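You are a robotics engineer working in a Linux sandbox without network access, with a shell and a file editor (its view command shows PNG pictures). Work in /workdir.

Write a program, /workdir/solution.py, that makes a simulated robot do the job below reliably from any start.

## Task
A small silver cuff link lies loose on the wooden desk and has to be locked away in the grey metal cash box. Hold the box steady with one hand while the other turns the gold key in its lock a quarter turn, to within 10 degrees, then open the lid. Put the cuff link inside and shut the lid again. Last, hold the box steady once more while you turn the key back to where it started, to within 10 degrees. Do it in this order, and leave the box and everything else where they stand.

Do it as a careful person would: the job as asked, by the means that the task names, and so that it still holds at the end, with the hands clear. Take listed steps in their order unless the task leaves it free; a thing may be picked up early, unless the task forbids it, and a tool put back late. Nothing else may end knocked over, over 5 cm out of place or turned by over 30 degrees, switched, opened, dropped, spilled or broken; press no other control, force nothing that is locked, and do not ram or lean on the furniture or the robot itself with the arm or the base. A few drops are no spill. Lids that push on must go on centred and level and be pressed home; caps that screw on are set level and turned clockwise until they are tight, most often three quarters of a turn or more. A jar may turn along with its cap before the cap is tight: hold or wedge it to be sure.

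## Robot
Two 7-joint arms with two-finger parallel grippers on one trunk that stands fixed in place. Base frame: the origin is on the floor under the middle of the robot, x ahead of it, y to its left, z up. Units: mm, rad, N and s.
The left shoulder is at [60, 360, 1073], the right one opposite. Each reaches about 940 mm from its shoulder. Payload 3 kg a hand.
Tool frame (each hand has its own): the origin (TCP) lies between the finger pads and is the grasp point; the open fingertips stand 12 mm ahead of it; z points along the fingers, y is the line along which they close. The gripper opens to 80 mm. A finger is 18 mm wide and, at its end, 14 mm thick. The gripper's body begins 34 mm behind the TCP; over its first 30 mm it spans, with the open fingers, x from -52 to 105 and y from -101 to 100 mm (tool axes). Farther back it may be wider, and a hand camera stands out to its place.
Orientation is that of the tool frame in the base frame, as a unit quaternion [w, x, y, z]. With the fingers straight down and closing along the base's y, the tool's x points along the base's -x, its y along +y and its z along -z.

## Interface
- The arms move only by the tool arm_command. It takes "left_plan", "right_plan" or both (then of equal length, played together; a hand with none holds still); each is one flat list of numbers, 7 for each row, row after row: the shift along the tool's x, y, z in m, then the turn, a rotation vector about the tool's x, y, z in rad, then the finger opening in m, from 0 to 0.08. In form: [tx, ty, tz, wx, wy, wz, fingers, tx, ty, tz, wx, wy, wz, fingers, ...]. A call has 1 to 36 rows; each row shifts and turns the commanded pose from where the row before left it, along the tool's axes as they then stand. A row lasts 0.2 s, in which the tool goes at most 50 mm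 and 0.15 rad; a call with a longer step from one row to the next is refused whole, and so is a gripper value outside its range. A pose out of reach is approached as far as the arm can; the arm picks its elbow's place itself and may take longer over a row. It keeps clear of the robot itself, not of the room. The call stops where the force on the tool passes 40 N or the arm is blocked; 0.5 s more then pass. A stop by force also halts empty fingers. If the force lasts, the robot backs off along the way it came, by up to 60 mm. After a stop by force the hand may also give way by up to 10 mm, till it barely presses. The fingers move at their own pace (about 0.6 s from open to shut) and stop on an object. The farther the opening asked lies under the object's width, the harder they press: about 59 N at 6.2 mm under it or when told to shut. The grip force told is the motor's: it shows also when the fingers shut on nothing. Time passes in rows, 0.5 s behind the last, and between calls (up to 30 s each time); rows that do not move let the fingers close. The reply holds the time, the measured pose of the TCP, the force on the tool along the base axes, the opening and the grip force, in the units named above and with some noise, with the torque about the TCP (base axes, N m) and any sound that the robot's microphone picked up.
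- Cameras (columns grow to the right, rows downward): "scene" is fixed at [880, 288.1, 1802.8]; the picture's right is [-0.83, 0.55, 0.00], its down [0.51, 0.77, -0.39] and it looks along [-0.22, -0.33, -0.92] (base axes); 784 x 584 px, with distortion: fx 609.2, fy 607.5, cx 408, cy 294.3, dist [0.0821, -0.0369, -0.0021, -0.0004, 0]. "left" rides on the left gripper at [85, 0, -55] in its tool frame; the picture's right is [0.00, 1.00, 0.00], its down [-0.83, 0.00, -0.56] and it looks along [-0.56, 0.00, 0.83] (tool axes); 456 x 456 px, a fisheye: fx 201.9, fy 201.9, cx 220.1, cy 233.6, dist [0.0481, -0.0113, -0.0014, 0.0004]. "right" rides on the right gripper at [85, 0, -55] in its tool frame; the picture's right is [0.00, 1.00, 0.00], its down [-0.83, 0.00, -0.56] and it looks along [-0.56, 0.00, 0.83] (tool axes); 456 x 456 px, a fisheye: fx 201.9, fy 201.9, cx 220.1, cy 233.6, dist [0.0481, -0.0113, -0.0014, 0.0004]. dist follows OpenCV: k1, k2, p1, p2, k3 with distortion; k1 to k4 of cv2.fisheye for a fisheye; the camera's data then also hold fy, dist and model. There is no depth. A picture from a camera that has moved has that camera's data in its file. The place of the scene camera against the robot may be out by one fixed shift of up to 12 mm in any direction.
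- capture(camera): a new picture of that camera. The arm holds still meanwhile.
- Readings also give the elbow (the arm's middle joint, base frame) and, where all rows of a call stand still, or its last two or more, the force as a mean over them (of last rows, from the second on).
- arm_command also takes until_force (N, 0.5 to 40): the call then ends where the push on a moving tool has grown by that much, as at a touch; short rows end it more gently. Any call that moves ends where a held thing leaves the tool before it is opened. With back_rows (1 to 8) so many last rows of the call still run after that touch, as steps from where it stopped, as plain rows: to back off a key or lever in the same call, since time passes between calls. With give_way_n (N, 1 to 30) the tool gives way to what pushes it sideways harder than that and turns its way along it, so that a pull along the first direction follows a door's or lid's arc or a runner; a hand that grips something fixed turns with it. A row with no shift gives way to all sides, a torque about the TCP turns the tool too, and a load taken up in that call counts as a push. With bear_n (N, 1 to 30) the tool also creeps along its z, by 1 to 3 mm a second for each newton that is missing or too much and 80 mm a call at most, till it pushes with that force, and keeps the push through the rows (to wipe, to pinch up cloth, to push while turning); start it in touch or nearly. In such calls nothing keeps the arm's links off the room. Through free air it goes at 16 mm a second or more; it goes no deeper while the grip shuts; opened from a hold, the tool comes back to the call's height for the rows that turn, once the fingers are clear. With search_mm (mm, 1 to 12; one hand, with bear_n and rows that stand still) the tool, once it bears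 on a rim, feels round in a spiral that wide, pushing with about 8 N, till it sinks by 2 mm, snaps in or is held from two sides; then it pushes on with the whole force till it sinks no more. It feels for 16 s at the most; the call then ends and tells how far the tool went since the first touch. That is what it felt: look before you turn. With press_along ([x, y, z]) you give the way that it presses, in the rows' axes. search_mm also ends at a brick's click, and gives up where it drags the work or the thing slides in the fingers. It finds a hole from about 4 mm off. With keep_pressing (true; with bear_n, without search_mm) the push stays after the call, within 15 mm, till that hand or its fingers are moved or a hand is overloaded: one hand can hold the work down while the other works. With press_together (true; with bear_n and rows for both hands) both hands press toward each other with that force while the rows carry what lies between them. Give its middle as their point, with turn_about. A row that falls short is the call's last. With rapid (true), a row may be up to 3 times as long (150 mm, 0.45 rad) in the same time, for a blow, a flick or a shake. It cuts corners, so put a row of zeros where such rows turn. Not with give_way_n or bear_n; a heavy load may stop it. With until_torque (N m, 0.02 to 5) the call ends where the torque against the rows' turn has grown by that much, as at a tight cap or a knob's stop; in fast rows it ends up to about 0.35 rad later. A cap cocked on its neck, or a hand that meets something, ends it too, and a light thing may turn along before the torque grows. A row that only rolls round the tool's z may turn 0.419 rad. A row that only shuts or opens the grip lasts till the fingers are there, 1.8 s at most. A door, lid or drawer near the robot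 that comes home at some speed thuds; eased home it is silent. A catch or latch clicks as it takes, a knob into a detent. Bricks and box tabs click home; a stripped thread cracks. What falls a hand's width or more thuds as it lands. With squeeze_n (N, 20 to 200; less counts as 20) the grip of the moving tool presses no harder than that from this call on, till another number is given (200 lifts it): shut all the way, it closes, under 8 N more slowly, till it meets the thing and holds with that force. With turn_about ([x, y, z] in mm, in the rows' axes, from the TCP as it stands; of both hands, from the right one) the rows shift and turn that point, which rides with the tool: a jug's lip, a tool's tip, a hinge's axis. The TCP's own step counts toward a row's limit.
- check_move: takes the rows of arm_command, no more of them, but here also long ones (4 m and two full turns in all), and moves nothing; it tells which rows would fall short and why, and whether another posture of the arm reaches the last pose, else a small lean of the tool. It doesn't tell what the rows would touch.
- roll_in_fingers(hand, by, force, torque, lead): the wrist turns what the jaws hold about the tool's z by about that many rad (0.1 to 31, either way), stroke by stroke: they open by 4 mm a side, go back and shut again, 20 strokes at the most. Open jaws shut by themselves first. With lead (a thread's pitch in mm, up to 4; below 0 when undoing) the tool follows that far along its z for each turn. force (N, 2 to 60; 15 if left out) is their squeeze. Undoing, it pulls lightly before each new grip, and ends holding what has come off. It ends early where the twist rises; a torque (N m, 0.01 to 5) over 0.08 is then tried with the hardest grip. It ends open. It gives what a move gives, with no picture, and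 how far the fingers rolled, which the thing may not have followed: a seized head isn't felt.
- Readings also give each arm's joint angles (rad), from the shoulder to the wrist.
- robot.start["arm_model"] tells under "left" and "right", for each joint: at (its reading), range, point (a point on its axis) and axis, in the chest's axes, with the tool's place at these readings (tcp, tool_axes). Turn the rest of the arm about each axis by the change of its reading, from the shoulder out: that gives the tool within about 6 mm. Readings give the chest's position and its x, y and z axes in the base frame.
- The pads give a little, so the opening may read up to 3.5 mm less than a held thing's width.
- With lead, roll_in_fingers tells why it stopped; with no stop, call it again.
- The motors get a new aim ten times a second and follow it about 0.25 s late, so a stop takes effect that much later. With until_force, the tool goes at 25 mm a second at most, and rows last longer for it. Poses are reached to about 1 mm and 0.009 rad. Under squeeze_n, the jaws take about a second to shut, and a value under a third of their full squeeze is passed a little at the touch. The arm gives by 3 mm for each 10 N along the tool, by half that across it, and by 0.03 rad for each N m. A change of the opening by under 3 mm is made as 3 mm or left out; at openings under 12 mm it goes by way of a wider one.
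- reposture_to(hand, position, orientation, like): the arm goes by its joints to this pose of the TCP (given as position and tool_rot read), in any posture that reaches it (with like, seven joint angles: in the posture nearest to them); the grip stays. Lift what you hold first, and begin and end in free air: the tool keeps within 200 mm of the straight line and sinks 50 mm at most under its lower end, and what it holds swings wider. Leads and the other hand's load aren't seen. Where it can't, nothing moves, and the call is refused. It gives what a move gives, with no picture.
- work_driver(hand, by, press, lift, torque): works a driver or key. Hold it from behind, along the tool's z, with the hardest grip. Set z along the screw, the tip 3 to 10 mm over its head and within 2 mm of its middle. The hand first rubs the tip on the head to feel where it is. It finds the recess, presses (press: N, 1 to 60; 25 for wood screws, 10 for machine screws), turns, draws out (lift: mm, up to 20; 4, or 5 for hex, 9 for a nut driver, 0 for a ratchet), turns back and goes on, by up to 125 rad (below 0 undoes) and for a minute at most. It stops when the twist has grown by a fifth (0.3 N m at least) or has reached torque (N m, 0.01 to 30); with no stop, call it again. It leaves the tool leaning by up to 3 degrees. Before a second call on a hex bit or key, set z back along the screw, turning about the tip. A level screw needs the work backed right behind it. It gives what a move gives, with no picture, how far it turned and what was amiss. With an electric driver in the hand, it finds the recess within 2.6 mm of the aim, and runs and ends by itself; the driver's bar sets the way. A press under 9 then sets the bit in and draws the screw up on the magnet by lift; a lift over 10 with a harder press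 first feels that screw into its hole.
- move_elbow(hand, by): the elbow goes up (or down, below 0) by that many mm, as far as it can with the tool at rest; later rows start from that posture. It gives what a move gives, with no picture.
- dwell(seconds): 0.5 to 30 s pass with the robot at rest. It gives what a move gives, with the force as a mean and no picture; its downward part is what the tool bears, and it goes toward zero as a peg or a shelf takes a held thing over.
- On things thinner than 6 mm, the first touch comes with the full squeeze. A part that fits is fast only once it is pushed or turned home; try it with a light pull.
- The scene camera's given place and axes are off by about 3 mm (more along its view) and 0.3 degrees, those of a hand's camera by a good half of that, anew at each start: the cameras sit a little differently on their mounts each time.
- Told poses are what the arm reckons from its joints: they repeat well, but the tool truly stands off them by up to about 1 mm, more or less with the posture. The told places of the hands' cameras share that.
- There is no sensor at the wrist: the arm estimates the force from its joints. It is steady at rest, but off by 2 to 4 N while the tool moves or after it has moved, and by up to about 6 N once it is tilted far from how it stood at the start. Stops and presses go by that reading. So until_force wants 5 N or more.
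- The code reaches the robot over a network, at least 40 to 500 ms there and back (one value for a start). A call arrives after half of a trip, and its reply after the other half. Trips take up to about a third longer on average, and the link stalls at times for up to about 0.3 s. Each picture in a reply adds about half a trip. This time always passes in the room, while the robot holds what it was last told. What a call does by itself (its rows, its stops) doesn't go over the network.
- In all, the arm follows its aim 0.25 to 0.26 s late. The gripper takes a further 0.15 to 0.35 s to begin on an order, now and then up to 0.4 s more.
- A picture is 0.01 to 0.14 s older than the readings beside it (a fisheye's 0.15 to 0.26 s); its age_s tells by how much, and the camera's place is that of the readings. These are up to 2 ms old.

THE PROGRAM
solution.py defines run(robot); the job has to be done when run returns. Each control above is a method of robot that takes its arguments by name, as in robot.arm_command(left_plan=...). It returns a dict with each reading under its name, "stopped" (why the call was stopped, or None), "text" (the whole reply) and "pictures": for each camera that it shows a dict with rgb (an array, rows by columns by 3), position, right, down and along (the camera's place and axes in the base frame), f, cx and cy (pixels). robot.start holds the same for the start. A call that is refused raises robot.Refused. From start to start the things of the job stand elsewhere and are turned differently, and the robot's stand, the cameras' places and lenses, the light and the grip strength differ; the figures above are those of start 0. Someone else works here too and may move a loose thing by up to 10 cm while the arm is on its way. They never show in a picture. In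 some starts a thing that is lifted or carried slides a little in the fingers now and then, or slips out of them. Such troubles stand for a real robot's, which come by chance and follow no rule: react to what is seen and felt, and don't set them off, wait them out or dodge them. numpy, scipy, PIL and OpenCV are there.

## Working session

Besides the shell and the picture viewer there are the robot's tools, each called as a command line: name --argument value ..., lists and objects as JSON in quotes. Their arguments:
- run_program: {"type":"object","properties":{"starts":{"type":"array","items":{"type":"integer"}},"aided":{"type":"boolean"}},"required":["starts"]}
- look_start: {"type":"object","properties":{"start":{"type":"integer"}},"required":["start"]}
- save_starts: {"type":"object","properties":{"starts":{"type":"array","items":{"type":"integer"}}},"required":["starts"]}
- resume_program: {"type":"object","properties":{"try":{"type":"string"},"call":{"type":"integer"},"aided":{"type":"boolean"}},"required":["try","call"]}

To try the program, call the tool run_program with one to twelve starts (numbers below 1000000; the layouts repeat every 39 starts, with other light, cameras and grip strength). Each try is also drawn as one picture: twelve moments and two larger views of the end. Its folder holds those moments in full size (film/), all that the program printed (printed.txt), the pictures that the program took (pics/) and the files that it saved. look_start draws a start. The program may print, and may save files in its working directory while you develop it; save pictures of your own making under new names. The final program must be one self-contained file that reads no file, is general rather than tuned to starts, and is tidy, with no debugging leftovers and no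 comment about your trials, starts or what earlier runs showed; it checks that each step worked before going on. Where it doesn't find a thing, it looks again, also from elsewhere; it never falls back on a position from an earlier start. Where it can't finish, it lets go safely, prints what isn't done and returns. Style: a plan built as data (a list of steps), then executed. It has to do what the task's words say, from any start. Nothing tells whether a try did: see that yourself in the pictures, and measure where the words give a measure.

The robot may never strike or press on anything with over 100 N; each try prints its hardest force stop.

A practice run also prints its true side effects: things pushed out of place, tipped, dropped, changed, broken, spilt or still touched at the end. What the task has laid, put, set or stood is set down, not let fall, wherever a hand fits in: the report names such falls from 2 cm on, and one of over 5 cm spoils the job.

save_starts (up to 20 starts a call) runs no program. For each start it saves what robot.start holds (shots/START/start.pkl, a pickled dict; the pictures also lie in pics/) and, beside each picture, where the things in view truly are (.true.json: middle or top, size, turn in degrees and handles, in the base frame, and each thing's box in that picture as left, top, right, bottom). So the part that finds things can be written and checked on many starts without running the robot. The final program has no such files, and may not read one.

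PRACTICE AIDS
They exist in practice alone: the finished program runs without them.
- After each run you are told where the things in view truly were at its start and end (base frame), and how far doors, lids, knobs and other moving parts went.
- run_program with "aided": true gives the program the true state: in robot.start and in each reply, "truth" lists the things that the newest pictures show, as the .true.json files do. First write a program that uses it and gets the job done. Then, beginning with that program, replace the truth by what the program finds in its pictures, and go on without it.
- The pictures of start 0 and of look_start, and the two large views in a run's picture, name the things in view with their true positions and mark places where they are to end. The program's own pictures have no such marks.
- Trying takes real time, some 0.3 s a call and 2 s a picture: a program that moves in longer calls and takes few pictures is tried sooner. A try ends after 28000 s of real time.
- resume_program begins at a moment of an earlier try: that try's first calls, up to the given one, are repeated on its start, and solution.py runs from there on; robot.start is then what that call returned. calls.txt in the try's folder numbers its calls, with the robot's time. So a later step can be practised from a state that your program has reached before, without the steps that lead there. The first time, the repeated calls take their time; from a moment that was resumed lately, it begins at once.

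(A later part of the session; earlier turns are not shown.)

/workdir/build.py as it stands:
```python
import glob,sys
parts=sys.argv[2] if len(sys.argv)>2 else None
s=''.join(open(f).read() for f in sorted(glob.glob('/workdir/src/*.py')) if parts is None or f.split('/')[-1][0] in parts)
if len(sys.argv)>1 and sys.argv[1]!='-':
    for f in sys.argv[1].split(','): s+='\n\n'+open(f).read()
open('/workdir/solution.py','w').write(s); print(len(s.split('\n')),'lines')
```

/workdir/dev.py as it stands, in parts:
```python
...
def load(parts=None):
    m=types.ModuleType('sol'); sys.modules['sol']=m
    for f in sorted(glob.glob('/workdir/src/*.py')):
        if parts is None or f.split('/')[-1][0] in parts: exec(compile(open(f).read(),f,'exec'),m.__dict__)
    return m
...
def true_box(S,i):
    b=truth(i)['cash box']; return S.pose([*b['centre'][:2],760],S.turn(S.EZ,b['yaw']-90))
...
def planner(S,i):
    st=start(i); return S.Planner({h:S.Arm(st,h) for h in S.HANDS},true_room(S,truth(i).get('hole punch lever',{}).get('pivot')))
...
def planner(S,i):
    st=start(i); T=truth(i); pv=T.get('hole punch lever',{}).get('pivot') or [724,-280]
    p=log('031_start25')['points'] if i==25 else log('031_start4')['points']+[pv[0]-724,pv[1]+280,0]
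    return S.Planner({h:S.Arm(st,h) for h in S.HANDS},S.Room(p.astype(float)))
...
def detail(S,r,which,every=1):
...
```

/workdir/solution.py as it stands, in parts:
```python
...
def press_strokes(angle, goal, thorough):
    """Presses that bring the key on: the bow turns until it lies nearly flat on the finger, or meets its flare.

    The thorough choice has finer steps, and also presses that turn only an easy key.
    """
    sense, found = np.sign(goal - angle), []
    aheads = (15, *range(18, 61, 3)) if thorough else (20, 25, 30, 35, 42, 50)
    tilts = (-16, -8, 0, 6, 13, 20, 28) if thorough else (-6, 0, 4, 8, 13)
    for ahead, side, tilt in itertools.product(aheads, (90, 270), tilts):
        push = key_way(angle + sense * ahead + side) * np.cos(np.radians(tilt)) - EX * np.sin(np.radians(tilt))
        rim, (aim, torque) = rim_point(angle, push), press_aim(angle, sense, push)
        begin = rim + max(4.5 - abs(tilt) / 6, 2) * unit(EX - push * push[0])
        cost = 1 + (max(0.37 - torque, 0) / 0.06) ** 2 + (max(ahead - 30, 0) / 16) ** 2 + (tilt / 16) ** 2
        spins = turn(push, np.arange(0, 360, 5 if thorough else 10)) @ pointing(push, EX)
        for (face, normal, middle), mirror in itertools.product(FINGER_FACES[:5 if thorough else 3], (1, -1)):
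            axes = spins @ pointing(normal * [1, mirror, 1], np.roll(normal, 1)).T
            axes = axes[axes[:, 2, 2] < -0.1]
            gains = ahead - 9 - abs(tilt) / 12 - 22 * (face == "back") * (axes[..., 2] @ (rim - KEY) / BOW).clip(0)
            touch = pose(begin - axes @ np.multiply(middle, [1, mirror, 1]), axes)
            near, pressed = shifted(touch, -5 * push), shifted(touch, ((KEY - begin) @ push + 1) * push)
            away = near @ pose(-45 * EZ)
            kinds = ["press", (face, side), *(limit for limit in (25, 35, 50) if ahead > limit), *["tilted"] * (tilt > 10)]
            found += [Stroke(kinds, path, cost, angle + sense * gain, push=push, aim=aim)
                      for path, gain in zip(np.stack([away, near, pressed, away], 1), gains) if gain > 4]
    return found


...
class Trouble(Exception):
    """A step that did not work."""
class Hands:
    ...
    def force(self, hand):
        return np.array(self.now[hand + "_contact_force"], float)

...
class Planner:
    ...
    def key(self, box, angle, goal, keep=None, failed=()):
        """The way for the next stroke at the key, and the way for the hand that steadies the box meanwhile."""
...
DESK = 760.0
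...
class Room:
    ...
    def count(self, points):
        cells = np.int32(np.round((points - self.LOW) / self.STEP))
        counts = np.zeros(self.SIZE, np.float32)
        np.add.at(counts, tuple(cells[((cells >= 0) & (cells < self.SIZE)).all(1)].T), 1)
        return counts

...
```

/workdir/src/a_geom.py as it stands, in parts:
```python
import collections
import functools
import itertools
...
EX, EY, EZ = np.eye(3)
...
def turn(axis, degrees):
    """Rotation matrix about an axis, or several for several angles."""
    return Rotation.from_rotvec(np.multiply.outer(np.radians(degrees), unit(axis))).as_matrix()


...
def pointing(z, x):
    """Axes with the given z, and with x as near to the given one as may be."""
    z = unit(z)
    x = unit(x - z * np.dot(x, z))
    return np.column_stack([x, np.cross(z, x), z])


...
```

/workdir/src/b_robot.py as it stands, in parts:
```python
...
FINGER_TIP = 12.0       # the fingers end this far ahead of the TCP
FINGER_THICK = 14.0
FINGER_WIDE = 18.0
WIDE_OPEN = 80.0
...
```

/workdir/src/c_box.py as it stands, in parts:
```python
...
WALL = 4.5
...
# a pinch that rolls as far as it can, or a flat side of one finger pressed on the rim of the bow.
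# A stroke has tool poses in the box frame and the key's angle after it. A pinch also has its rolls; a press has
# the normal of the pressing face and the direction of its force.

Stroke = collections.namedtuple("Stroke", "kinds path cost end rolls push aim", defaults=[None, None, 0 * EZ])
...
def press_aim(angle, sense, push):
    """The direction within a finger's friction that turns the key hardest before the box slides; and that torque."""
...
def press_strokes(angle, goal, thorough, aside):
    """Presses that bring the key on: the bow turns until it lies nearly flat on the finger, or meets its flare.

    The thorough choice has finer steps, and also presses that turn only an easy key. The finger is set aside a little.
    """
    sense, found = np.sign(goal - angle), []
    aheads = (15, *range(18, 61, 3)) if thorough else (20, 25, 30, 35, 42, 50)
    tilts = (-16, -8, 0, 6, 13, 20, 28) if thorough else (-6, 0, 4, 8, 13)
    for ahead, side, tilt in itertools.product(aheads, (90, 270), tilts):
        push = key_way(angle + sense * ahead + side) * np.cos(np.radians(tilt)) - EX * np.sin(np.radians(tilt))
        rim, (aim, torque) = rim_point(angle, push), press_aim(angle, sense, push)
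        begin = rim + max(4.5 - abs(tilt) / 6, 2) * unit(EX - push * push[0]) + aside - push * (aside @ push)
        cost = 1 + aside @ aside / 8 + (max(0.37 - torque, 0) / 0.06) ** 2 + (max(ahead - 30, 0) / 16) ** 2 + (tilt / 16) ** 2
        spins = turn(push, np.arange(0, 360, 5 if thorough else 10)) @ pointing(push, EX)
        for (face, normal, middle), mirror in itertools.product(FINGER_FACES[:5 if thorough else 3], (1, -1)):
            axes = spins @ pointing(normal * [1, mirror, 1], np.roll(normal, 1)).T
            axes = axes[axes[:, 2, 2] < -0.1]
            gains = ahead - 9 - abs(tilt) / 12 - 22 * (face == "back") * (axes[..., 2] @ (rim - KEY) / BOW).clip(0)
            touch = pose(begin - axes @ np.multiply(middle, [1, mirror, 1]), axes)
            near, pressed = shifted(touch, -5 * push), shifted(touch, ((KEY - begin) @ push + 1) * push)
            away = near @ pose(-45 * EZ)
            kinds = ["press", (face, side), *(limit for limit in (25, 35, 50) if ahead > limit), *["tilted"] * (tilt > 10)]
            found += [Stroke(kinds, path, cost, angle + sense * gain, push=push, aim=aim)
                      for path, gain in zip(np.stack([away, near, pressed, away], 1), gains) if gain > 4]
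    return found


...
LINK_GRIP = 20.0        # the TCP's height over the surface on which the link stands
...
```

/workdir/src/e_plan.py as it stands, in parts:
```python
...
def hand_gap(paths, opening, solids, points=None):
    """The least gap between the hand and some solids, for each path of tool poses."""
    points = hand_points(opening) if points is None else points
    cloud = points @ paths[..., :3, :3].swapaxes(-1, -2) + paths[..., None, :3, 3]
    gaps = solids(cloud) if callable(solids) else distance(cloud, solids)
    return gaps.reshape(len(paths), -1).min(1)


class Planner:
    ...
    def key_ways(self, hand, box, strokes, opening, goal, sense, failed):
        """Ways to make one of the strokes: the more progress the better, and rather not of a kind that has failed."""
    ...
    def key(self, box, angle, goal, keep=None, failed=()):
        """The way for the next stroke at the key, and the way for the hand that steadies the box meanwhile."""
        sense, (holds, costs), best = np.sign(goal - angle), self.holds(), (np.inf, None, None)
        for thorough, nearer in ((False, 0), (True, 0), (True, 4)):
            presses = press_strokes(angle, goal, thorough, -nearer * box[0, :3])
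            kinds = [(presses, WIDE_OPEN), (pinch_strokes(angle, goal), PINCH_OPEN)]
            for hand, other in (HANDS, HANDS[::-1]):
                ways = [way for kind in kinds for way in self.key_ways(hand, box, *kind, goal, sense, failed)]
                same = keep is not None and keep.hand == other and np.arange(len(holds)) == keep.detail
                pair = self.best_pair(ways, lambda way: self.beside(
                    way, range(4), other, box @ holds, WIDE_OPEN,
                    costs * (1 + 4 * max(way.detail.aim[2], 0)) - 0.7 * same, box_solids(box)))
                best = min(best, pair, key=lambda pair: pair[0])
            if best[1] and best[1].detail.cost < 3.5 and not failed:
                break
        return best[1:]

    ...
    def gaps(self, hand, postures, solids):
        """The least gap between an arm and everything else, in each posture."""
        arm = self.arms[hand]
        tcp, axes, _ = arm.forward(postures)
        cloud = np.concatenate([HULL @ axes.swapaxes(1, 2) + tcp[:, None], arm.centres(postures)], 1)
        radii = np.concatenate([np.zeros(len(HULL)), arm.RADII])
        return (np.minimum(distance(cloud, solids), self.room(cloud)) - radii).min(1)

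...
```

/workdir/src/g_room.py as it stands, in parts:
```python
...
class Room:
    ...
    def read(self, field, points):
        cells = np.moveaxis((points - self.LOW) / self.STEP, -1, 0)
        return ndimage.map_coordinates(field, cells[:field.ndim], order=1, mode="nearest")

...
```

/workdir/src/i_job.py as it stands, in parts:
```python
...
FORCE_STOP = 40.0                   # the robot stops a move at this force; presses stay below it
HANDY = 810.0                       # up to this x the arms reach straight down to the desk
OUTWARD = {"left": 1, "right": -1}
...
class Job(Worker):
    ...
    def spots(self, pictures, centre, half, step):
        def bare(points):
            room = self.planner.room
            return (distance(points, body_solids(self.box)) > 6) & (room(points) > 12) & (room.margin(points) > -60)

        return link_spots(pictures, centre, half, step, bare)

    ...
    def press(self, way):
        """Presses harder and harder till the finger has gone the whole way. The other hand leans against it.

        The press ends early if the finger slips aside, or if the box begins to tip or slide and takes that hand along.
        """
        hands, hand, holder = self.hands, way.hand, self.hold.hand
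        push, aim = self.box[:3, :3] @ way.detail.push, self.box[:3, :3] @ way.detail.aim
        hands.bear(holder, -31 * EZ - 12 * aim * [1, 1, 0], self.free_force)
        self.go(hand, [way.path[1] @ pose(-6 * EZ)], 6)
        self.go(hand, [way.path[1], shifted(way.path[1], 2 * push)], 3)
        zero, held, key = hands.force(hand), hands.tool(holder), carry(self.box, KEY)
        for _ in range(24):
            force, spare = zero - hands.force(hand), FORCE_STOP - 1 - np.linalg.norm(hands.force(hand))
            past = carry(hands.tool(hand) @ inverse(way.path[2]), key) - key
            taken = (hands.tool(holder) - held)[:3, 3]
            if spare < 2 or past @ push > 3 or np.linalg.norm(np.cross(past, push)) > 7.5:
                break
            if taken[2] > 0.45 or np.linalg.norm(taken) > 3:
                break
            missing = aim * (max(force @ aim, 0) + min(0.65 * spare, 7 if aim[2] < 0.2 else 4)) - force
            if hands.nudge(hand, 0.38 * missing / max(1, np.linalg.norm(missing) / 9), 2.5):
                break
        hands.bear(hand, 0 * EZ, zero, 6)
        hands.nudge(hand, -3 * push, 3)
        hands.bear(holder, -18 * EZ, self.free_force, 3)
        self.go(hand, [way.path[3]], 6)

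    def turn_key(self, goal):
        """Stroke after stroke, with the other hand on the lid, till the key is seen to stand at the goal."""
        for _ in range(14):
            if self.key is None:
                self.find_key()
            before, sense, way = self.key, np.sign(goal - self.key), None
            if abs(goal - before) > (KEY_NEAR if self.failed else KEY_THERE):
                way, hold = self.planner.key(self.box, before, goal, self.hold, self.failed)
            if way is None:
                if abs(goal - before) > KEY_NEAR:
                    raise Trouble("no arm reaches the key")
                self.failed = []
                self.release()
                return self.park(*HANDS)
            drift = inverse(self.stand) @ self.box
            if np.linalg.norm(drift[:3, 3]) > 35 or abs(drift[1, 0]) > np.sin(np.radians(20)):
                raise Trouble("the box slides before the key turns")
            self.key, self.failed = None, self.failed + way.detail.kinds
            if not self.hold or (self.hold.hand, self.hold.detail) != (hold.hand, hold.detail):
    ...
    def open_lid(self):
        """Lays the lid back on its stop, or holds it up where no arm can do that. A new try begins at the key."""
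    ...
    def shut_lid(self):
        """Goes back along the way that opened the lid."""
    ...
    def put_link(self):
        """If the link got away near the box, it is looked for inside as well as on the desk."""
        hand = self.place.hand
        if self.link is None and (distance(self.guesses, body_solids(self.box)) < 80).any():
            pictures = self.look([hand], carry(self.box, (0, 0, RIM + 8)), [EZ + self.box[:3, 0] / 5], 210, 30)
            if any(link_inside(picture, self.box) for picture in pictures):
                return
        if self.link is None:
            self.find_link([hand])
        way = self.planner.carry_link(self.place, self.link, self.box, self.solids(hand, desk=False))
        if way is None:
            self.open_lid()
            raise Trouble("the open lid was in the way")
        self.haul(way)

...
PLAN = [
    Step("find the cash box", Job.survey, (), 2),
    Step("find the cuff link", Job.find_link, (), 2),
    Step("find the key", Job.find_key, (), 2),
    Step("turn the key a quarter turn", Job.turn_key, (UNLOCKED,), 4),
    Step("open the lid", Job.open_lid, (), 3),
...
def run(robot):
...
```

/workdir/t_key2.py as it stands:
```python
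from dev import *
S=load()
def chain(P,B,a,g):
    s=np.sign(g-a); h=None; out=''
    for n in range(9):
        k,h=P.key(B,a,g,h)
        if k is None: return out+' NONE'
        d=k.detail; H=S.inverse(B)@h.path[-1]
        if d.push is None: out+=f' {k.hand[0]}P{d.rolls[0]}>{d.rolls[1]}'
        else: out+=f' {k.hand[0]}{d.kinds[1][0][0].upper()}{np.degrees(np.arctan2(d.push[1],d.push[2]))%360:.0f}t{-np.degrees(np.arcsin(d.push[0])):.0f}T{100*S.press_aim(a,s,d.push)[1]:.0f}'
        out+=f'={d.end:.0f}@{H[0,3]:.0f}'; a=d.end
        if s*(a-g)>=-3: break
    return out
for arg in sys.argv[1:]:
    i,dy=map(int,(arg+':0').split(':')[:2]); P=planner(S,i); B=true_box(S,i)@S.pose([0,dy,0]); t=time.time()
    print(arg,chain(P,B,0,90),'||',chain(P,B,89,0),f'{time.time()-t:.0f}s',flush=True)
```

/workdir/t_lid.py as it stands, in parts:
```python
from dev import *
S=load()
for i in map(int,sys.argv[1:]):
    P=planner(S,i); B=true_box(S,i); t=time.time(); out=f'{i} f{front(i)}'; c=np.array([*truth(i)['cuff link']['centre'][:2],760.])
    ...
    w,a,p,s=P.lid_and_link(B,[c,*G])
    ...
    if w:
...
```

```bash
cd /workdir; python3 - <<'E'
p='src/e_plan.py'; s=open(p).read()
s=s.replace("if best[1] and best[1].detail.cost < 3.5 and not failed:","if best[1] and (thorough or best[1].detail.cost < 3.5 and not failed):")
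open(p,'w').write(s)
p='src/i_job.py'; s=open(p).read()
s=s.replace("past @ push > 3 or","past @ push > force @ push / 9 - 1 or")
open(p,'w').write(s)
E
cat > t_tmp.py <<'E'
from dev import *
S=load(); import re
src=open('src/c_box.py').read().replace("range(18, 61, 3)","range(18, 73, 3)")
exec(src,S.__dict__)
i=int(sys.argv[1]); P=planner(S,i); B=true_box(S,i); here=np.eye(4)
for a,g in eval(sys.argv[2]):
  for near in (0,4):
    st=S.press_strokes(a,g,True,-near*B[0,:3]); out=[]
    for h in S.HANDS:
        W=P.key_ways(h,B,st,80,g,np.sign(g-a),[]); seen=set()
        for w in W:
            d=w.detail; n=f'{h[0]}{d.kinds[1][0][0].upper()}{np.degrees(np.arctan2(d.push[1],d.push[2]))%360:.0f}'
            if n not in seen: seen.add(n); out.append(n+f't{-np.degrees(np.arcsin(d.push[0])):.0f}T{100*S.press_aim(a,np.sign(g-a),d.push)[1]:.0f}={d.end:.0f}')
    print(i,a,g,near,*out[:7],flush=True)
E
(python3 t_tmp.py 5 "[(45,90),(55,90),(70,90),(45,0),(35,0),(25,0)]" & python3 t_tmp.py 10 "[(24,90),(45,90),(70,90),(89,0),(60,0),(40,0)]"; wait)
```

```text
5 45 90 0 rB201t-0T21=96 rB204t-0T19=100 rB207t-0T17=104
10 24 90 0
10 24 90 4
5 45 90 4
5 55 90 0 rB202t-0T26=93 rB205t-0T25=97 rB208t-0T23=102 rB211t-0T21=106 rB214t-0T19=110 rB217t-0T17=114
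10 45 90 0
5 55 90 4
10 45 90 4
5 70 90 0 rB208t-0T31=96 rB202t-0T33=89 rB205t-0T32=93 rB211t-0T29=101 rB220t-0T25=112 rP40t-0T11=121 rP46t-0T9=127
10 70 90 0
5 70 90 4 rP40t-0T11=121 rP43t-0T10=124
10 70 90 4
5 45 0 0 rE120t13T29=40
10 89 0 0
5 45 0 4 rE120t13T29=40
10 89 0 4
5 35 0 0
10 60 0 0
5 35 0 4
10 60 0 4
5 25 0 0
10 40 0 0
5 25 0 4
10 40 0 4
```

```bash
cd /workdir; python3 - <<'E'
p='src/i_job.py'; s=open(p).read()
s=s.replace('''        hand = self.place.hand
        if self.link is None and (distance''','''        if not self.lid:
            self.open_lid()
        hand = self.place.hand
        if self.link is None and (distance''')
s=s.replace('''        if way is None:
            self.open_lid()
            raise Trouble("the open lid was in the way")''','''        if way is None:
            self.shut_lid()
            raise Trouble("the open lid was in the way")''')
open(p,'w').write(s)
p='src/e_plan.py'; s=open(p).read()
s=s.replace("    return gaps.reshape(len(paths), -1).min(1)\n","    return gaps.min((1, 2))\n")
open(p,'w').write(s)
E
grep -n "hand_gap(" src/*.py | cut -c1-150; awk 'length>120{print FILENAME":"FNR": "$0}' src/*.py; python3 -m pyflakes --version; python3 build.py -; python3 - <<'E'
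import ast,re,collections
s=open('/workdir/solution.py').read(); t=ast.parse(s)
names=collections.Counter(re.findall(r'\w+',s))
print([n for n,c in names.items() if c==1 and any(isinstance(x,(ast.FunctionDef,ast.ClassDef)) and x.name==n or isinstance(x,ast.Name) and x.id==n and isinstance(x.ctx,ast.Store) or isinstance(x,ast.arg) and x.arg==n for x in ast.walk(t))])
E
```

```text
src/e_plan.py:13:def hand_gap(paths, opening, solids, points=None):
src/e_plan.py:33:            gap = hand_gap(paths[keep], opening, self.room)
src/e_plan.py:61:        gaps = np.minimum(hand_gap(paths[keep], opening, busy, hand_points(opening)[::2]),
src/e_plan.py:62:                          hand_gap(paths[keep], opening, busy, WRIST) - WRIST_RADIUS)
src/e_plan.py:98:        clear &= hand_gap(touches[:, None], WIDE_OPEN, box_solids(here), PALM) > 8
src/e_plan.py:99:        clear &= hand_gap(touches[:, None], WIDE_OPEN, lid_solids(here, 0)[2:], tips) > 6
src/e_plan.py:113:        gaps = hand_gap(paths[keep, 1:3], opening, body_solids(here) + lid_solids(here, 0) + [desk_solid(here)])
src/e_plan.py:145:            gaps = np.min([hand_gap(paths[:, k + 1, None], opening, box_solids(here, angle) + [desk_solid(here)], PALM)
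src/e_plan.py:165:            gaps = hand_gap(box @ paths, LINK_FREE, lid_solids(box, angle), HULL)
src/e_plan.py:188:        costs = 20 * (1 + paths[:, 0, 2, 2]) + 9 * penalty(hand_gap(paths, LINK_OPEN, solids), 30)
src/e_plan.py:210:        gaps = hand_gap(grips, LINK_OPEN, solids)
src/e_plan.py:211:        free = (gaps > 5) & (hand_gap(grips, LINK_OPEN, [desk_solid(box)]) > 2.5)
src/e_plan.py:226:            gaps = hand_gap(paths[:, 3:-2], LINK_OPEN, solids, cloud)
src/e_plan.py:246:        gaps = hand_gap(paths, WIDE_OPEN, solids, HULL)
src/c_box.py:110:         cost = 1 + aside @ aside / 8 + (max(0.37 - torque, 0) / 0.06) ** 2 + (max(ahead - 30, 0) / 16) ** 2 + (tilt / 16) ** 2
src/c_box.py:119:             kinds = ["press", (face, side), *(limit for limit in (25, 35, 50) if ahead > limit), *["tilted"] * (tilt > 10)]
src/c_box.py:149:         turns = np.array([turn(-EY, pitch) @ pointing(-EX, flip * EZ) for pitch in np.linspace(first, last, len(angles))])
src/c_box.py:195:     spots = np.array([(x, y, WALL + LINK_GRIP) for x in (-40, -20, 0, 25, 48, 58) for y in (-92, -65, -30, 0, 30, 65, 92)])
src/c_box.py:202:                 costs.append((lift / 7) ** 2 + lift / 6 + 6 * (1 + axes[2, 2]) + (spot[0] / 70) ** 2 + (spot[1] / 130) ** 2)
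src/h_find.py:140:     """How much each point of a level grid looks like the link: a small drab patch, alone on lighter or redder ground."""
src/h_find.py:150:     alone = np.sort(np.linalg.norm(outer - middle, axis=-1), 0)[1] / (0.6 * np.linalg.norm(ground - middle, axis=-1) + 0.03)
src/i_job.py:139:         spots = [spot for pictures in views for spot in self.spots(pictures, np.array([750, 100, DESK]), (300, 650), 2.5)]
1726 lines
['FINGER_THICK', '__call__']
python3.13: No module named pyflakes
```

```bash
cd /workdir; python3 - <<'E'
def sub(p,*pairs):
    s=open(p).read()
    for a,b in pairs:
        assert s.count(a)==1,(p,a); s=s.replace(a,b)
    open(p,'w').write(s)
sub('src/a_geom.py',('import collections\n','''"""Locks a cuff link away in a cash box, with two arms.

PLAN, at the end of the file, lists the steps, and run() carries them out. Above it stand, in this order: geometry, a
model of the robot, a model of the box with the moves that work its key and lid, the robot's commands, a planner that
picks among those moves, what is read from the pictures, and the steps themselves.

Lengths are in mm and forces in N. Joint angles are in rad, and other angles in degrees unless their name says so.
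"""

import collections
'''))
sub('src/b_robot.py',('FINGER_THICK = 14.0\n',''))
sub('src/c_box.py',
('''        cost = 1 + aside @ aside / 8 + (max(0.37 - torque, 0) / 0.06) ** 2 + (max(ahead - 30, 0) / 16) ** 2 + (tilt / 16) ** 2
''','''        cost = 1 + (max(0.37 - torque, 0) / 0.06) ** 2 + (max(ahead - 30, 0) / 16) ** 2 + (tilt / 16) ** 2
        cost += aside @ aside / 8
        kinds = ["press", *(limit for limit in (25, 35, 50) if ahead > limit), *["tilted"] * (tilt > 10)]
'''),
('''            kinds = ["press", (face, side), *(limit for limit in (25, 35, 50) if ahead > limit), *["tilted"] * (tilt > 10)]
            found += [Stroke(kinds, path,''','''            found += [Stroke([(face, side), *kinds], path,'''),
('''        turns = np.array([turn(-EY, pitch) @ pointing(-EX, flip * EZ) for pitch in np.linspace(first, last, len(angles))])
''','''        turns = turn(-EY, np.linspace(first, last, len(angles))) @ pointing(-EX, flip * EZ)
'''),
('''    spots = np.array([(x, y, WALL + LINK_GRIP) for x in (-40, -20, 0, 25, 48, 58) for y in (-92, -65, -30, 0, 30, 65, 92)])
''','''    spots = np.array([(x, y, WALL + LINK_GRIP)
                      for x in (-40, -20, 0, 25, 48, 58) for y in (-92, -65, -30, 0, 30, 65, 92)])
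'''),
('''                costs.append((lift / 7) ** 2 + lift / 6 + 6 * (1 + axes[2, 2]) + (spot[0] / 70) ** 2 + (spot[1] / 130) ** 2)
''','''                off_centre = (spot[0] / 70) ** 2 + (spot[1] / 130) ** 2
                costs.append((lift / 7) ** 2 + lift / 6 + 6 * (1 + axes[2, 2]) + off_centre)
'''),
('''# A stroke has tool poses in the box frame and the key's angle after it. A pinch also has its rolls; a press has
# the normal of the pressing face and the direction of its force.
''','''# A stroke has the kinds that it is of, tool poses in the box frame, and the key's angle after it. A pinch also has
# its rolls; a press has the normal of the pressing face (push) and the direction of its force (aim).
'''),
('''    The thorough choice has finer steps, and also presses that turn only an easy key. The finger is set aside a little.
''','''    The thorough choice has finer steps, and also presses that turn only an easy key.
    With aside, the finger is set that far off the middle of its face, to gain reach.
'''))
sub('src/h_find.py',
('"""How much each point of a level grid looks like the link: a small drab patch, alone on lighter or redder ground."""','"""How much each point of a grid looks like the link: a small drab patch, alone on lighter or redder ground."""'),
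('''    alone = np.sort(np.linalg.norm(outer - middle, axis=-1), 0)[1] / (0.6 * np.linalg.norm(ground - middle, axis=-1) + 0.03)
''','''    alone = np.sort(np.linalg.norm(outer - middle, axis=-1), 0)[1]
    alone /= 0.6 * np.linalg.norm(ground - middle, axis=-1) + 0.03
'''))
sub('src/i_job.py',
('''        spots = [spot for pictures in views for spot in self.spots(pictures, np.array([750, 100, DESK]), (300, 650), 2.5)]
''','''        spots = [spot for pictures in views for spot in self.spots(pictures, AHEAD, (300, 650), 2.5)]
'''),
('''HANDY = 810.0 ''','''AHEAD = np.array([750, 100, DESK])  # the middle of the stretch of desk that is searched
HANDY = 810.0 '''))
for p in ('log.py','t_key.py','t_key2.py'):
    s=open(p).read().replace('d.kinds[1][0][0]','d.kinds[0][0][0]'); open(p,'w').write(s)
E
awk 'length>120{print FILENAME":"FNR": "$0}' src/*.py; python3 build.py -; (python3 t_key.py 3 20 & python3 t_lid.py 4 25 7; wait); echo; sed -n '/^def press_strokes/,/^# The lid is/p' solution.py
```

```text
1740 lines
4 f-171 lT105c3 l0 h4 lift0 top94 3s | 25 f149 rT105c1 r0 h4 lift0 top94 3s | 7 f77 lT105c4 l0 h2 lift0 top94 3s |  3 x809 f -71 || rE144t6T27=44@-25 rE170t8T34=70@-25 rE180t4T38=80@-25 rB213t-0T33=101@25 || rE145t13T32=65@-25 rE135t8T36=55@-25 rP-10>-20l30o=45@25 rP-15>-25l35o=35@25 rP-10>-10l30o=-10@25 11s
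20 x761 f  80 || lP-5>25l35o=25@25 lB145t8T35=45@25 lE170t8T34=71@-25 lE196t8T34=96@-25 || lP25>-5l35o=60@25 lP25>-5l35o=-5@25 17s

def press_strokes(angle, goal, thorough, aside):
    """Presses that bring the key on: the bow turns until it lies nearly flat on the finger, or meets its flare.

    The thorough choice has finer steps, and also presses that turn only an easy key.
    With aside, the finger is set that far off the middle of its face, to gain reach.
    """
    sense, found = np.sign(goal - angle), []
    aheads = (15, *range(18, 61, 3)) if thorough else (20, 25, 30, 35, 42, 50)
    tilts = (-16, -8, 0, 6, 13, 20, 28) if thorough else (-6, 0, 4, 8, 13)
    for ahead, side, tilt in itertools.product(aheads, (90, 270), tilts):
        push = key_way(angle + sense * ahead + side) * np.cos(np.radians(tilt)) - EX * np.sin(np.radians(tilt))
        rim, (aim, torque) = rim_point(angle, push), press_aim(angle, sense, push)
        begin = rim + max(4.5 - abs(tilt) / 6, 2) * unit(EX - push * push[0]) + aside - push * (aside @ push)
        cost = 1 + (max(0.37 - torque, 0) / 0.06) ** 2 + (max(ahead - 30, 0) / 16) ** 2 + (tilt / 16) ** 2
        cost += aside @ aside / 8
        kinds = ["press", *(limit for limit in (25, 35, 50) if ahead > limit), *["tilted"] * (tilt > 10)]
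        spins = turn(push, np.arange(0, 360, 5 if thorough else 10)) @ pointing(push, EX)
        for (face, normal, middle), mirror in itertools.product(FINGER_FACES[:5 if thorough else 3], (1, -1)):
            axes = spins @ pointing(normal * [1, mirror, 1], np.roll(normal, 1)).T
            axes = axes[axes[:, 2, 2] < -0.1]
            gains = ahead - 9 - abs(tilt) / 12 - 22 * (face == "back") * (axes[..., 2] @ (rim - KEY) / BOW).clip(0)
            touch = pose(begin - axes @ np.multiply(middle, [1, mirror, 1]), axes)
            near, pressed = shifted(touch, -5 * push), shifted(touch, ((KEY - begin) @ push + 1) * push)
            away = near @ pose(-45 * EZ)
            found += [Stroke([(face, side), *kinds], path, cost, angle + sense * gain, push=push, aim=aim)
                      for path, gain in zip(np.stack([away, near, pressed, away], 1), gains) if gain > 4]
    return found


# The lid is swung by its handle, with the hand turning along, or by the two ends of its tab, which can pivot
```

```bash
cd /workdir; python3 build.py log.py; python3 -c "import ast;ast.parse(open('solution.py').read())"; ls runs | tail -2
```

```text
1825 lines
036_start75
036_start77
```

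run_program --starts '[39,40,46,50,54,56,67,68,44]' --aided true

```text
start 39: the program ran to its end; ended at 664 s after 397 calls; force stops 0; side effects: none; picture: runs/037_start39/film.png
truly, at the start (base frame, mm): cash box middle [793.0, 6.0, 786.0], turned -151.0 degrees; cash box key middle [746.0, 91.0, 793.0], turned to 0.0 degrees (shut 0.0, open 90.0); cash box lid middle [792.0, 8.0, 836.0], turned to -0.0 degrees (shut 0.0, open 105.0); cuff link middle [663.0, 377.0, 768.0], turned -128.0 degrees; hole punch lever middle [685.0, -280.0, 818.0], turned to -0.0 degrees (shut 0.0, open 16.0)
truly, at the end (base frame, mm): cash box middle [794.0, 7.0, 787.0], turned -152.0 degrees; cash box key middle [747.0, 93.0, 793.0], turned to 0.0 degrees (shut 0.0, open 90.0); cash box lid middle [793.0, 9.0, 836.0], turned to -0.0 degrees (shut 0.0, open 105.0); hole punch lever middle [685.0, -280.0, 818.0], turned to -0.0 degrees (shut 0.0, open 16.0)
truly, parts that move: cash box key turns from 0 (shut) to 90 (open) degrees: 0 at the start, 0 to 90 on the way, 0 at the end; cash box lid turns from 0 (shut) to 105 (open) degrees: -0 at the start, -0 to 105 on the way, -0 at the end; hole punch lever turns from 0 (shut) to 16 (open) degrees: -0 at the start, -0 to -0 on the way, -0 at the end; adding machine plus key slides from 0 (shut) to 4 (open) mm: -0 at the start, -0 to -0 on the way, -0 at the end; adding machine minus key slides from 0 (shut) to 4 (open) mm: -0 at the start, -0 to -0 on the way, -0 at the end; adding machine times key slides from 0 (shut) to 4 (open) mm: -0 at the start, -0 to -0 on the way, -0 at the end; adding machine clear key slides from 0 (shut) to 4 (open) mm: -0 at the start, -0 to -0 on the way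, -0 at the end; adding machine three key slides from 0 (shut) to 4 (open) mm: -0 at the start, -0 to -0 on the way, -0 at the end
L5 52@-3,-2 11|L5 14@302,-16 14|L3 30@-2,-0|k0/0|h|lP-5>25=25|w3|k24/23|lB149=49|k53/53|h|lE178=79|k78/79|h|lP-30>-10=98|w21|k90/90|[406s]|rH105 l|w8|lid105/105.0|top94|L1 52@1,6|w18|w8|lid0/-0.0|[549s]|k90/90|h|lP30>-30=30|w19|k0/0|[664s]|The cuff link is locked away.

start 40: the program ran to its end; ended at 789 s after 486 calls; force stops 1, the hardest at 42 N; side effects: none; picture: runs/037_start40/film.png
truly, at the start (base frame, mm): cash box middle [775.0, -13.0, 786.0], turned 7.0 degrees; cash box key middle [788.0, -110.0, 793.0], turned to 0.0 degrees (shut 0.0, open 90.0); cash box lid middle [775.0, -15.0, 836.0], turned to -0.0 degrees (shut 0.0, open 105.0); cuff link middle [668.0, 479.0, 768.0], turned -55.0 degrees; hole punch lever middle [685.0, -280.0, 818.0], turned to -0.0 degrees (shut 0.0, open 16.0)
truly, at the end (base frame, mm): cash box middle [775.0, -11.0, 787.0], turned 8.0 degrees; cash box key middle [788.0, -108.0, 793.0], turned to 0.0 degrees (shut 0.0, open 90.0); cash box lid middle [775.0, -13.0, 836.0], turned to -0.0 degrees (shut 0.0, open 105.0); hole punch lever middle [685.0, -280.0, 818.0], turned to -0.0 degrees (shut 0.0, open 16.0)
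truly, parts that move: cash box key turns from 0 (shut) to 90 (open) degrees: 0 at the start, 0 to 90 on the way, 0 at the end; cash box lid turns from 0 (shut) to 105 (open) degrees: -0 at the start, -0 to 105 on the way, -0 at the end; hole punch lever turns from 0 (shut) to 16 (open) degrees: -0 at the start, -0 to -0 on the way, -0 at the end; adding machine plus key slides from 0 (shut) to 4 (open) mm: -0 at the start, -0 to -0 on the way, -0 at the end; adding machine minus key slides from 0 (shut) to 4 (open) mm: -0 at the start, -0 to -0 on the way, -0 at the end; adding machine times key slides from 0 (shut) to 4 (open) mm: -0 at the start, -0 to -0 on the way, -0 at the end; adding machine three key slides from 0 (shut) to 4 (open) mm: -0 at the start, -0 to -0 on the way, -0 at the end; adding machine clear key slides from 0 (shut) to 4 (open) mm: -0 at the start, -0 to -0 on the way, -0 at the end
L5 25@-2,-2 10|L5 9@334,-734 7|L3 61@-2,0 2|kNone/0 s0.28|k0/0|h|rP-5>10=10|w3|k8/8|rB128=29|k46/44|h|rE178=78|k78/77|rE188=89|k90/90|[435s]|lH105 l|w8|lid105/105.0(3,0,0)|top264|L1 26@-3,-3|w16|w8|lid0/-0.0|[565s]|k90/90|h|rE155=75|k72/72(-3,0,-0)|rP10>-15=47|w20|k47/47(-4,1,-1)|rP5>-5=-5|w2|k0/0|[789s]|The cuff link is locked away.

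start 46: the program ran to its end; ended at 570 s after 362 calls; force stops 0; side effects: none; picture: runs/037_start46/film.png
truly, at the start (base frame, mm): cash box middle [742.0, 19.0, 786.0], turned 167.0 degrees; cash box key middle [764.0, 114.0, 793.0], turned to 0.0 degrees (shut 0.0, open 90.0); cash box lid middle [742.0, 21.0, 836.0], turned to -0.0 degrees (shut 0.0, open 105.0); cuff link middle [639.0, 507.0, 768.0], turned 122.0 degrees; hole punch lever middle [685.0, -230.0, 818.0], turned to -0.0 degrees (shut 0.0, open 16.0); hole punch middle [695.0, -230.0, 779.0], turned -90.0 degrees
truly, at the end (base frame, mm): cash box middle [741.0, 17.0, 787.0], turned 167.0 degrees; cash box key middle [764.0, 112.0, 793.0], turned to 0.0 degrees (shut 0.0, open 90.0); cash box lid middle [741.0, 19.0, 836.0], turned to -0.0 degrees (shut 0.0, open 105.0); hole punch lever middle [685.0, -230.0, 818.0], turned to -0.0 degrees (shut 0.0, open 16.0)
truly, parts that move: cash box key turns from 0 (shut) to 90 (open) degrees: 0 at the start, 0 to 90 on the way, 0 at the end; cash box lid turns from 0 (shut) to 105 (open) degrees: -0 at the start, -0 to 105 on the way, -0 at the end; hole punch lever turns from 0 (shut) to 16 (open) degrees: -0 at the start, -0 to -0 on the way, -0 at the end; adding machine plus key slides from 0 (shut) to 4 (open) mm: -0 at the start, -0 to -0 on the way, -0 at the end; adding machine minus key slides from 0 (shut) to 4 (open) mm: -0 at the start, -0 to -0 on the way, -0 at the end; adding machine times key slides from 0 (shut) to 4 (open) mm: -0 at the start, -0 to -0 on the way, -0 at the end; adding machine clear key slides from 0 (shut) to 4 (open) mm: -0 at the start, -0 to -0 on the way, -0 at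 the end; adding machine three key slides from 0 (shut) to 4 (open) mm: -0 at the start, -0 to -0 on the way, -0 at the end
L5 27@-4,-4 11|L5 12@319,-100 9|L3 47@-3,-1|kNone/0 s0.24|k0/0|h|lP-5>30=30|w3|k29/28|lB149=49|k59/58|h|lE184=84|k90/90|[338s]|lT105 l|w70|lid105/105.0|top94|L1 46@-2,4|w16|w70|lid0/-0.0|[468s]|k89/90|h|lP30>-10=49|w2|k0/0|[570s]|The cuff link is locked away.

start 50: the program ran to its end; ended at 842 s after 510 calls; force stops 0; side effects: none; picture: runs/037_start50/film.png
truly, at the start (base frame, mm): cash box middle [764.0, 24.0, 786.0], turned -178.0 degrees; cash box key middle [761.0, 122.0, 793.0], turned to 0.0 degrees (shut 0.0, open 90.0); cash box lid middle [764.0, 27.0, 836.0], turned to -0.0 degrees (shut 0.0, open 105.0); cuff link middle [696.0, 385.0, 768.0], turned 87.0 degrees; hole punch lever middle [685.0, -280.0, 818.0], turned to -0.0 degrees (shut 0.0, open 16.0); hole punch middle [695.0, -280.0, 779.0], turned -90.0 degrees; invoice card middle [760.0, 345.0, 760.0], turned -86.0 degrees; gift receipt card middle [760.0, 200.0, 760.0], turned -93.0 degrees
truly, at the end (base frame, mm): cash box middle [764.0, 24.0, 787.0], turned -179.0 degrees; cash box key middle [762.0, 122.0, 793.0], turned to 0.0 degrees (shut 0.0, open 90.0); cash box lid middle [764.0, 26.0, 836.0], turned to -0.0 degrees (shut 0.0, open 105.0); hole punch lever middle [685.0, -280.0, 818.0], turned to -0.0 degrees (shut 0.0, open 16.0)
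truly, parts that move: cash box key turns from 0 (shut) to 90 (open) degrees: 0 at the start, 0 to 90 on the way, 0 at the end; cash box lid turns from 0 (shut) to 105 (open) degrees: -0 at the start, -0 to 105 on the way, -0 at the end; hole punch lever turns from 0 (shut) to 16 (open) degrees: -0 at the start, -0 to -0 on the way, -0 at the end; adding machine plus key slides from 0 (shut) to 4 (open) mm: -0 at the start, -0 to -0 on the way, -0 at the end; adding machine minus key slides from 0 (shut) to 4 (open) mm: -0 at the start, -0 to -0 on the way, -0 at the end; adding machine times key slides from 0 (shut) to 4 (open) mm: -0 at the start, -0 to -0 on the way, -0 at the end; adding machine clear key slides from 0 (shut) to 4 (open) mm: -0 at the start, -0 to -0 on the way, -0 at the end; adding machine three key slides from 0 (shut) to 4 (open) mm: -0 at the start, -0 to -0 on the way, -0 at the end
L5 39@-5,-2 12|L5 15@281,-16 10|L3 44@-1,0 3|kNone/0 s0.38|k0/0|h|lP-5>25=25|w3|k25/23|lB145=45|k38/42|h|lE163=63|k56/58|h|lE181=81|k82/81|h|lP-25>-10=97|w21|k90/90|[535s]|lT105 l|w70|lid105/105.0|top94|L1 5@16,-48|Trying to put the cuff link in the box: the cuff link has gone from its place
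L3 55@-2,-1 4|top94|L1 48@-4,6|w18|w70|lid0/-0.0|[689s]|k90/90|h|lP25>-25=40|w20|k40/39(-3,-1,1)|lP15>-5=-5|w2|k0/0(-3,0,1)|[842s]|The cuff link is locked away.

start 54: the program ran to its end; ended at 705 s after 436 calls; force stops 1, the hardest at 41 N; side effects: none; picture: runs/037_start54/film.png
truly, at the start (base frame, mm): cash box middle [806.0, 1.0, 786.0], turned -25.0 degrees; cash box key middle [764.0, -87.0, 793.0], turned to 0.0 degrees (shut 0.0, open 90.0); cash box lid middle [805.0, -1.0, 836.0], turned to -0.0 degrees (shut 0.0, open 105.0); cuff link middle [598.0, 362.0, 768.0], turned -89.0 degrees; hole punch lever middle [635.0, -280.0, 818.0], turned to -0.0 degrees (shut 0.0, open 16.0); hole punch middle [645.0, -280.0, 779.0], turned -90.0 degrees
truly, at the end (base frame, mm): cash box middle [807.0, 2.0, 787.0], turned -24.0 degrees; cash box key middle [767.0, -87.0, 793.0], turned to 0.0 degrees (shut 0.0, open 90.0); cash box lid middle [806.0, 0.0, 836.0], turned to -0.0 degrees (shut 0.0, open 105.0); hole punch lever middle [635.0, -280.0, 818.0], turned to -0.0 degrees (shut 0.0, open 16.0)
truly, parts that move: cash box key turns from 0 (shut) to 90 (open) degrees: 0 at the start, 0 to 90 on the way, 0 at the end; cash box lid turns from 0 (shut) to 105 (open) degrees: -0 at the start, -0 to 105 on the way, -0 at the end; hole punch lever turns from 0 (shut) to 16 (open) degrees: -0 at the start, -0 to -0 on the way, -0 at the end; adding machine plus key slides from 0 (shut) to 4 (open) mm: -0 at the start, -0 to -0 on the way, -0 at the end; adding machine minus key slides from 0 (shut) to 4 (open) mm: -0 at the start, -0 to -0 on the way, -0 at the end; adding machine times key slides from 0 (shut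) to 4 (open) mm: -0 at the start, -0 to -0 on the way, -0 at the end; adding machine clear key slides from 0 (shut) to 4 (open) mm: -0 at the start, -0 to -0 on the way, -0 at the end; adding machine three key slides from 0 (shut) to 4 (open) mm: -0 at the start, -0 to -0 on the way, -0 at the end
L5 43@-5,-1 23|L5 42@435,-684 14|L3 30@-3,0 2|k0/0|h|rP0>20=20|w2|k20/20(-3,1,0)|rB140=40|k47/46(-4,1,0)|h|rE172=73|k76/76|rE196=97|k90/90|[414s]|lH105 l|w8|lid105/105.0|top94|L1 37@-3,-5|w17|w8|lid0/-0.0|[561s]|k89/90|h|rP25>-25=39|w20|k41/38|rP20>-5=-5|w2|k0/0(-3,0,-0)|[705s]|The cuff link is locked away.

start 56: the program ran to its end; ended at 675 s after 386 calls; force stops 1, the hardest at 40 N; side effects: none; picture: runs/037_start56/film.png
truly, at the start (base frame, mm): cash box middle [820.0, -22.0, 786.0], turned -174.0 degrees; cash box lid middle [820.0, -20.0, 836.0], turned to -0.0 degrees (shut 0.0, open 105.0); cuff link middle [581.0, 210.0, 768.0], turned 49.0 degrees; hole punch lever middle [635.0, -280.0, 818.0], turned to -0.0 degrees (shut 0.0, open 16.0); hole punch middle [645.0, -280.0, 779.0], turned -90.0 degrees; gift receipt card middle [710.0, 200.0, 760.0], turned -93.0 degrees; invoice card middle [710.0, 345.0, 760.0], turned -86.0 degrees
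truly, at the end (base frame, mm): cash box middle [819.0, -20.0, 787.0], turned -174.0 degrees; cash box key middle [809.0, 77.0, 793.0], turned to 0.0 degrees (shut 0.0, open 90.0); cash box lid middle [819.0, -18.0, 836.0], turned to -0.0 degrees (shut 0.0, open 105.0); cuff link middle [755.0, 0.0, 772.0], turned 42.0 degrees; hole punch lever middle [635.0, -280.0, 818.0], turned to -0.0 degrees (shut 0.0, open 16.0)
truly, parts that move: cash box lid turns from 0 (shut) to 105 (open) degrees: -0 at the start, -0 to 105 on the way, -0 at the end; hole punch lever turns from 0 (shut) to 16 (open) degrees: -0 at the start, -0 to -0 on the way, -0 at the end; cash box key turns from 0 (shut) to 90 (open) degrees: 0 at the start, 0 to 89.9 on the way, 0 at the end; adding machine plus key slides from 0 (shut) to 4 (open) mm: -0 at the start, -0 to -0 on the way, -0 at the end; adding machine minus key slides from 0 (shut) to 4 (open) mm: -0 at the start, -0 to -0 on the way, -0 at the end; adding machine times key slides from 0 (shut) to 4 (open) mm: -0 at the start, -0 to -0 on the way, -0 at the end; old cards drawer slides from 0 (shut) to 150 (open) mm: 0 at the start, 0 to 0 on the way, 0 at the end; thread drawer slides from 0 (shut) to 150 (open) mm: 0 at the start, 0 to 0 on the way, 0 at the end
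L5 53@-3,-0 33|L5 45@454,-533 16|L3 55@0,1|k0/0|h|lP-5>25=25|w3|k24/23|lB144=45|k57/57|h|lE182=82|k90/90|[374s]|rH105 l|w8|lid105/105.0(2,-4,0)|top94|L1 56@2,1|w16|w8|lid0/-0.0|[505s]|k89/90|h|lP25>-15=49|w20|k12/11|lP15>-5=-5|w2|k0/0|[674s]|The cuff link is locked away.

start 67: the program ran to its end; ended at 713 s after 388 calls; force stops 0; side effects: none; picture: runs/037_start67/film.png
truly, at the start (base frame, mm): cash box middle [705.0, 8.0, 787.0], turned -143.0 degrees; cash box key middle [646.0, 86.0, 793.0], turned to 0.0 degrees (shut 0.0, open 90.0); cash box lid middle [703.0, 10.0, 837.0], turned to -0.0 degrees (shut 0.0, open 105.0); cuff link middle [625.0, 473.0, 768.0], turned 147.0 degrees; hole punch lever middle [635.0, -280.0, 818.0], turned to -0.0 degrees (shut 0.0, open 16.0); hole punch middle [645.0, -280.0, 779.0], turned -90.0 degrees
truly, at the end (base frame, mm): cash box middle [705.0, 5.0, 787.0], turned -144.0 degrees; cash box key middle [647.0, 85.0, 793.0], turned to 0.0 degrees (shut 0.0, open 90.0); cash box lid middle [703.0, 7.0, 836.0], turned to -0.0 degrees (shut 0.0, open 105.0); hole punch lever middle [635.0, -280.0, 818.0], turned to -0.0 degrees (shut 0.0, open 16.0)
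truly, parts that move: cash box key turns from 0 (shut) to 90 (open) degrees: 0 at the start, 0 to 88.7 on the way, 0 at the end; cash box lid turns from 0 (shut) to 105 (open) degrees: -0 at the start, -0 to 105 on the way, -0 at the end; hole punch lever turns from 0 (shut) to 16 (open) degrees: -0 at the start, -0 to -0 on the way, -0 at the end; adding machine plus key slides from 0 (shut) to 4 (open) mm: -0 at the start, -0 to -0 on the way, -0 at the end; adding machine minus key slides from 0 (shut) to 4 (open) mm: -0 at the start, -0 to -0 on the way, -0 at the end; adding machine times key slides from 0 (shut) to 4 (open) mm: -0 at the start, -0 to -0 on the way, -0 at the end; adding machine clear key slides from 0 (shut) to 4 (open) mm: -0 at the start, -0 to -0 on the way, -0 at the end; adding machine three key slides from 0 (shut) to 4 (open) mm: -0 at the start, -0 to -0 on the way, -0 at the end
L5 60@-3,-3 25|L5 47@406,-794 13|L3 48@0,1 2|k0/0|h|rP5>25=25|w2|k26/25(-4,0,-0)|h|lB151=51|k60/59(-4,1,-0)|h|lE185=85|k88/89(-3,2,-0)|[392s]|rH105 l|w8|lid105/105.0|top94|L1 62@-2,5|w17|w8|lid0/-0.0|[543s]|k89/89|h|lP25>-25=39|w20|k34/38(-3,2,-0)|lP10>-5=-5|w2|k0/0|[712s]|The cuff link is locked away.

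start 68: the program ran to its end; ended at 844 s after 447 calls; force stops 0; side effects: none; picture: runs/037_start68/film.png
truly, at the start (base frame, mm): cash box middle [751.0, 4.0, 786.0], turned -159.0 degrees; cash box key middle [716.0, 95.0, 793.0], turned to 0.0 degrees (shut 0.0, open 90.0); cash box lid middle [750.0, 6.0, 836.0], turned to -0.0 degrees (shut 0.0, open 105.0); cuff link middle [624.0, 221.0, 768.0], turned 65.0 degrees; hole punch lever middle [635.0, -280.0, 818.0], turned to -0.0 degrees (shut 0.0, open 16.0); hole punch middle [645.0, -280.0, 779.0], turned -90.0 degrees; desk lamp middle [941.0, -270.0, 988.0], turned -90.0 degrees
truly, at the end (base frame, mm): cash box middle [751.0, 3.0, 787.0], turned -160.0 degrees; cash box key middle [718.0, 95.0, 793.0], turned to 0.0 degrees (shut 0.0, open 90.0); cash box lid middle [750.0, 5.0, 836.0], turned to -0.0 degrees (shut 0.0, open 105.0); hole punch lever middle [635.0, -280.0, 818.0], turned to -0.0 degrees (shut 0.0, open 16.0)
truly, parts that move: cash box key turns from 0 (shut) to 90 (open) degrees: 0 at the start, 0 to 90 on the way, 0 at the end; cash box lid turns from 0 (shut) to 105 (open) degrees: -0 at the start, -0 to 105 on the way, -0 at the end; hole punch lever turns from 0 (shut) to 16 (open) degrees: -0 at the start, -0 to -0 on the way, -0 at the end; thread drawer slides from 0 (shut) to 150 (open) mm: 0 at the start, 0 to 0 on the way, 0 at the end; slides drawer slides from 0 (shut) to 150 (open) mm: -0 at the start, -0 to -0 on the way, -0 at the end; buttons drawer slides from 0 (shut) to 150 (open) mm: 0 at the start, 0 to 0 on the way, 0 at the end; old cards drawer slides from 0 (shut) to 150 (open) mm: 0 at the start, 0 to 0 on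 the way, 0 at the end; blocks drawer slides from 0 (shut) to 150 (open) mm: 0 at the start, 0 to 0 on the way, 0 at the end
L5 49@-5,-0 19|L5 58@415,-541 49|L3 4@422,-495 3|L3 45@-2,-0 2|k0/0|h|lP25>25=25|w2|k25/26|h|rB150=51|k53/57|h|lE178=79|k79/80|h|lP-30>-10=99|w20|k90/90|[519s]|rH105 l|w8|lid105/105.0(3,-0,-1)|top94|L1 58@1,-0|w17|w8|lid0/-0.0|[667s]|k90/90|h|lP30>-30=30|w19|k28/27(-4,1,-1)|lP25>-5=-5|w2|k0/0|[844s]|The cuff link is locked away.

start 44: the program ran to its end; ended at 707 s after 442 calls; force stops 2, the hardest at 44 N; side effects: none; picture: runs/037_start44/film.png
truly, at the start (base frame, mm): cash box middle [741.0, 14.0, 787.0], turned 65.0 degrees; cash box key middle [829.0, -27.0, 793.0], turned to 0.0 degrees (shut 0.0, open 90.0); cash box lid middle [743.0, 13.0, 837.0], turned to -0.0 degrees (shut 0.0, open 105.0); cuff link middle [659.0, 454.0, 768.0], turned 103.0 degrees; hole punch lever middle [685.0, -280.0, 818.0], turned to -0.0 degrees (shut 0.0, open 16.0); hole punch middle [695.0, -280.0, 779.0], turned -90.0 degrees
truly, at the end (base frame, mm): cash box middle [739.0, 14.0, 787.0], turned 67.0 degrees; cash box key middle [829.0, -25.0, 793.0], turned to 46.9 degrees (shut 0.0, open 90.0); cash box lid middle [741.0, 13.0, 837.0], turned to -0.0 degrees (shut 0.0, open 105.0); cuff link middle [727.0, -17.0, 773.0], turned 67.0 degrees; hole punch lever middle [685.0, -280.0, 818.0], turned to -0.0 degrees (shut 0.0, open 16.0)
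truly, parts that move: cash box key turns from 0 (shut) to 90 (open) degrees: 0 at the start, 0 to 90 on the way, 46.9 at the end; cash box lid turns from 0 (shut) to 105 (open) degrees: -0 at the start, -0 to 105 on the way, -0 at the end; hole punch lever turns from 0 (shut) to 16 (open) degrees: -0 at the start, -0 to -0 on the way, -0 at the end; adding machine plus key slides from 0 (shut) to 4 (open) mm: -0 at the start, -0 to -0 on the way, -0 at the end; adding machine minus key slides from 0 (shut) to 4 (open) mm: -0 at the start, -0 to -0 on the way, -0 at the end; adding machine times key slides from 0 (shut) to 4 (open) mm: -0 at the start, -0 to -0 on the way, -0 at the end; adding machine three key slides from 0 (shut) to 4 (open) mm: -0 at the start, -0 to -0 on the way, -0 at the end; adding machine clear key slides from 0 (shut) to 4 (open) mm: -0 at the start, -0 to -0 on the way, -0 at the end
L5 58@-2,-7 13|L5 11@311,-92 8|L3 60@-2,0|kNone/0 s0.32|k0/0|h|rE129=30|k54/57 s0.48|rB201=93|k85/89|rB208=92|k87/90|[354s]|rH105 l|w8|lid105/105.0(4,1,-0)|top94|L1 44@5,2|w16|w8|lid0/-0.0|[484s]|k86/90|h|rE134=54|k75/72(-1,4,-1)|rE123=44|k44/47|Trying to turn the key back: no arm reaches the key
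Trying to turn the key back: no arm reaches the key
Trying to turn the key back: no arm reaches the key
Trying to turn the key back: no arm reaches the key
[707s]|Not done: turn the key back; clear the hands
```

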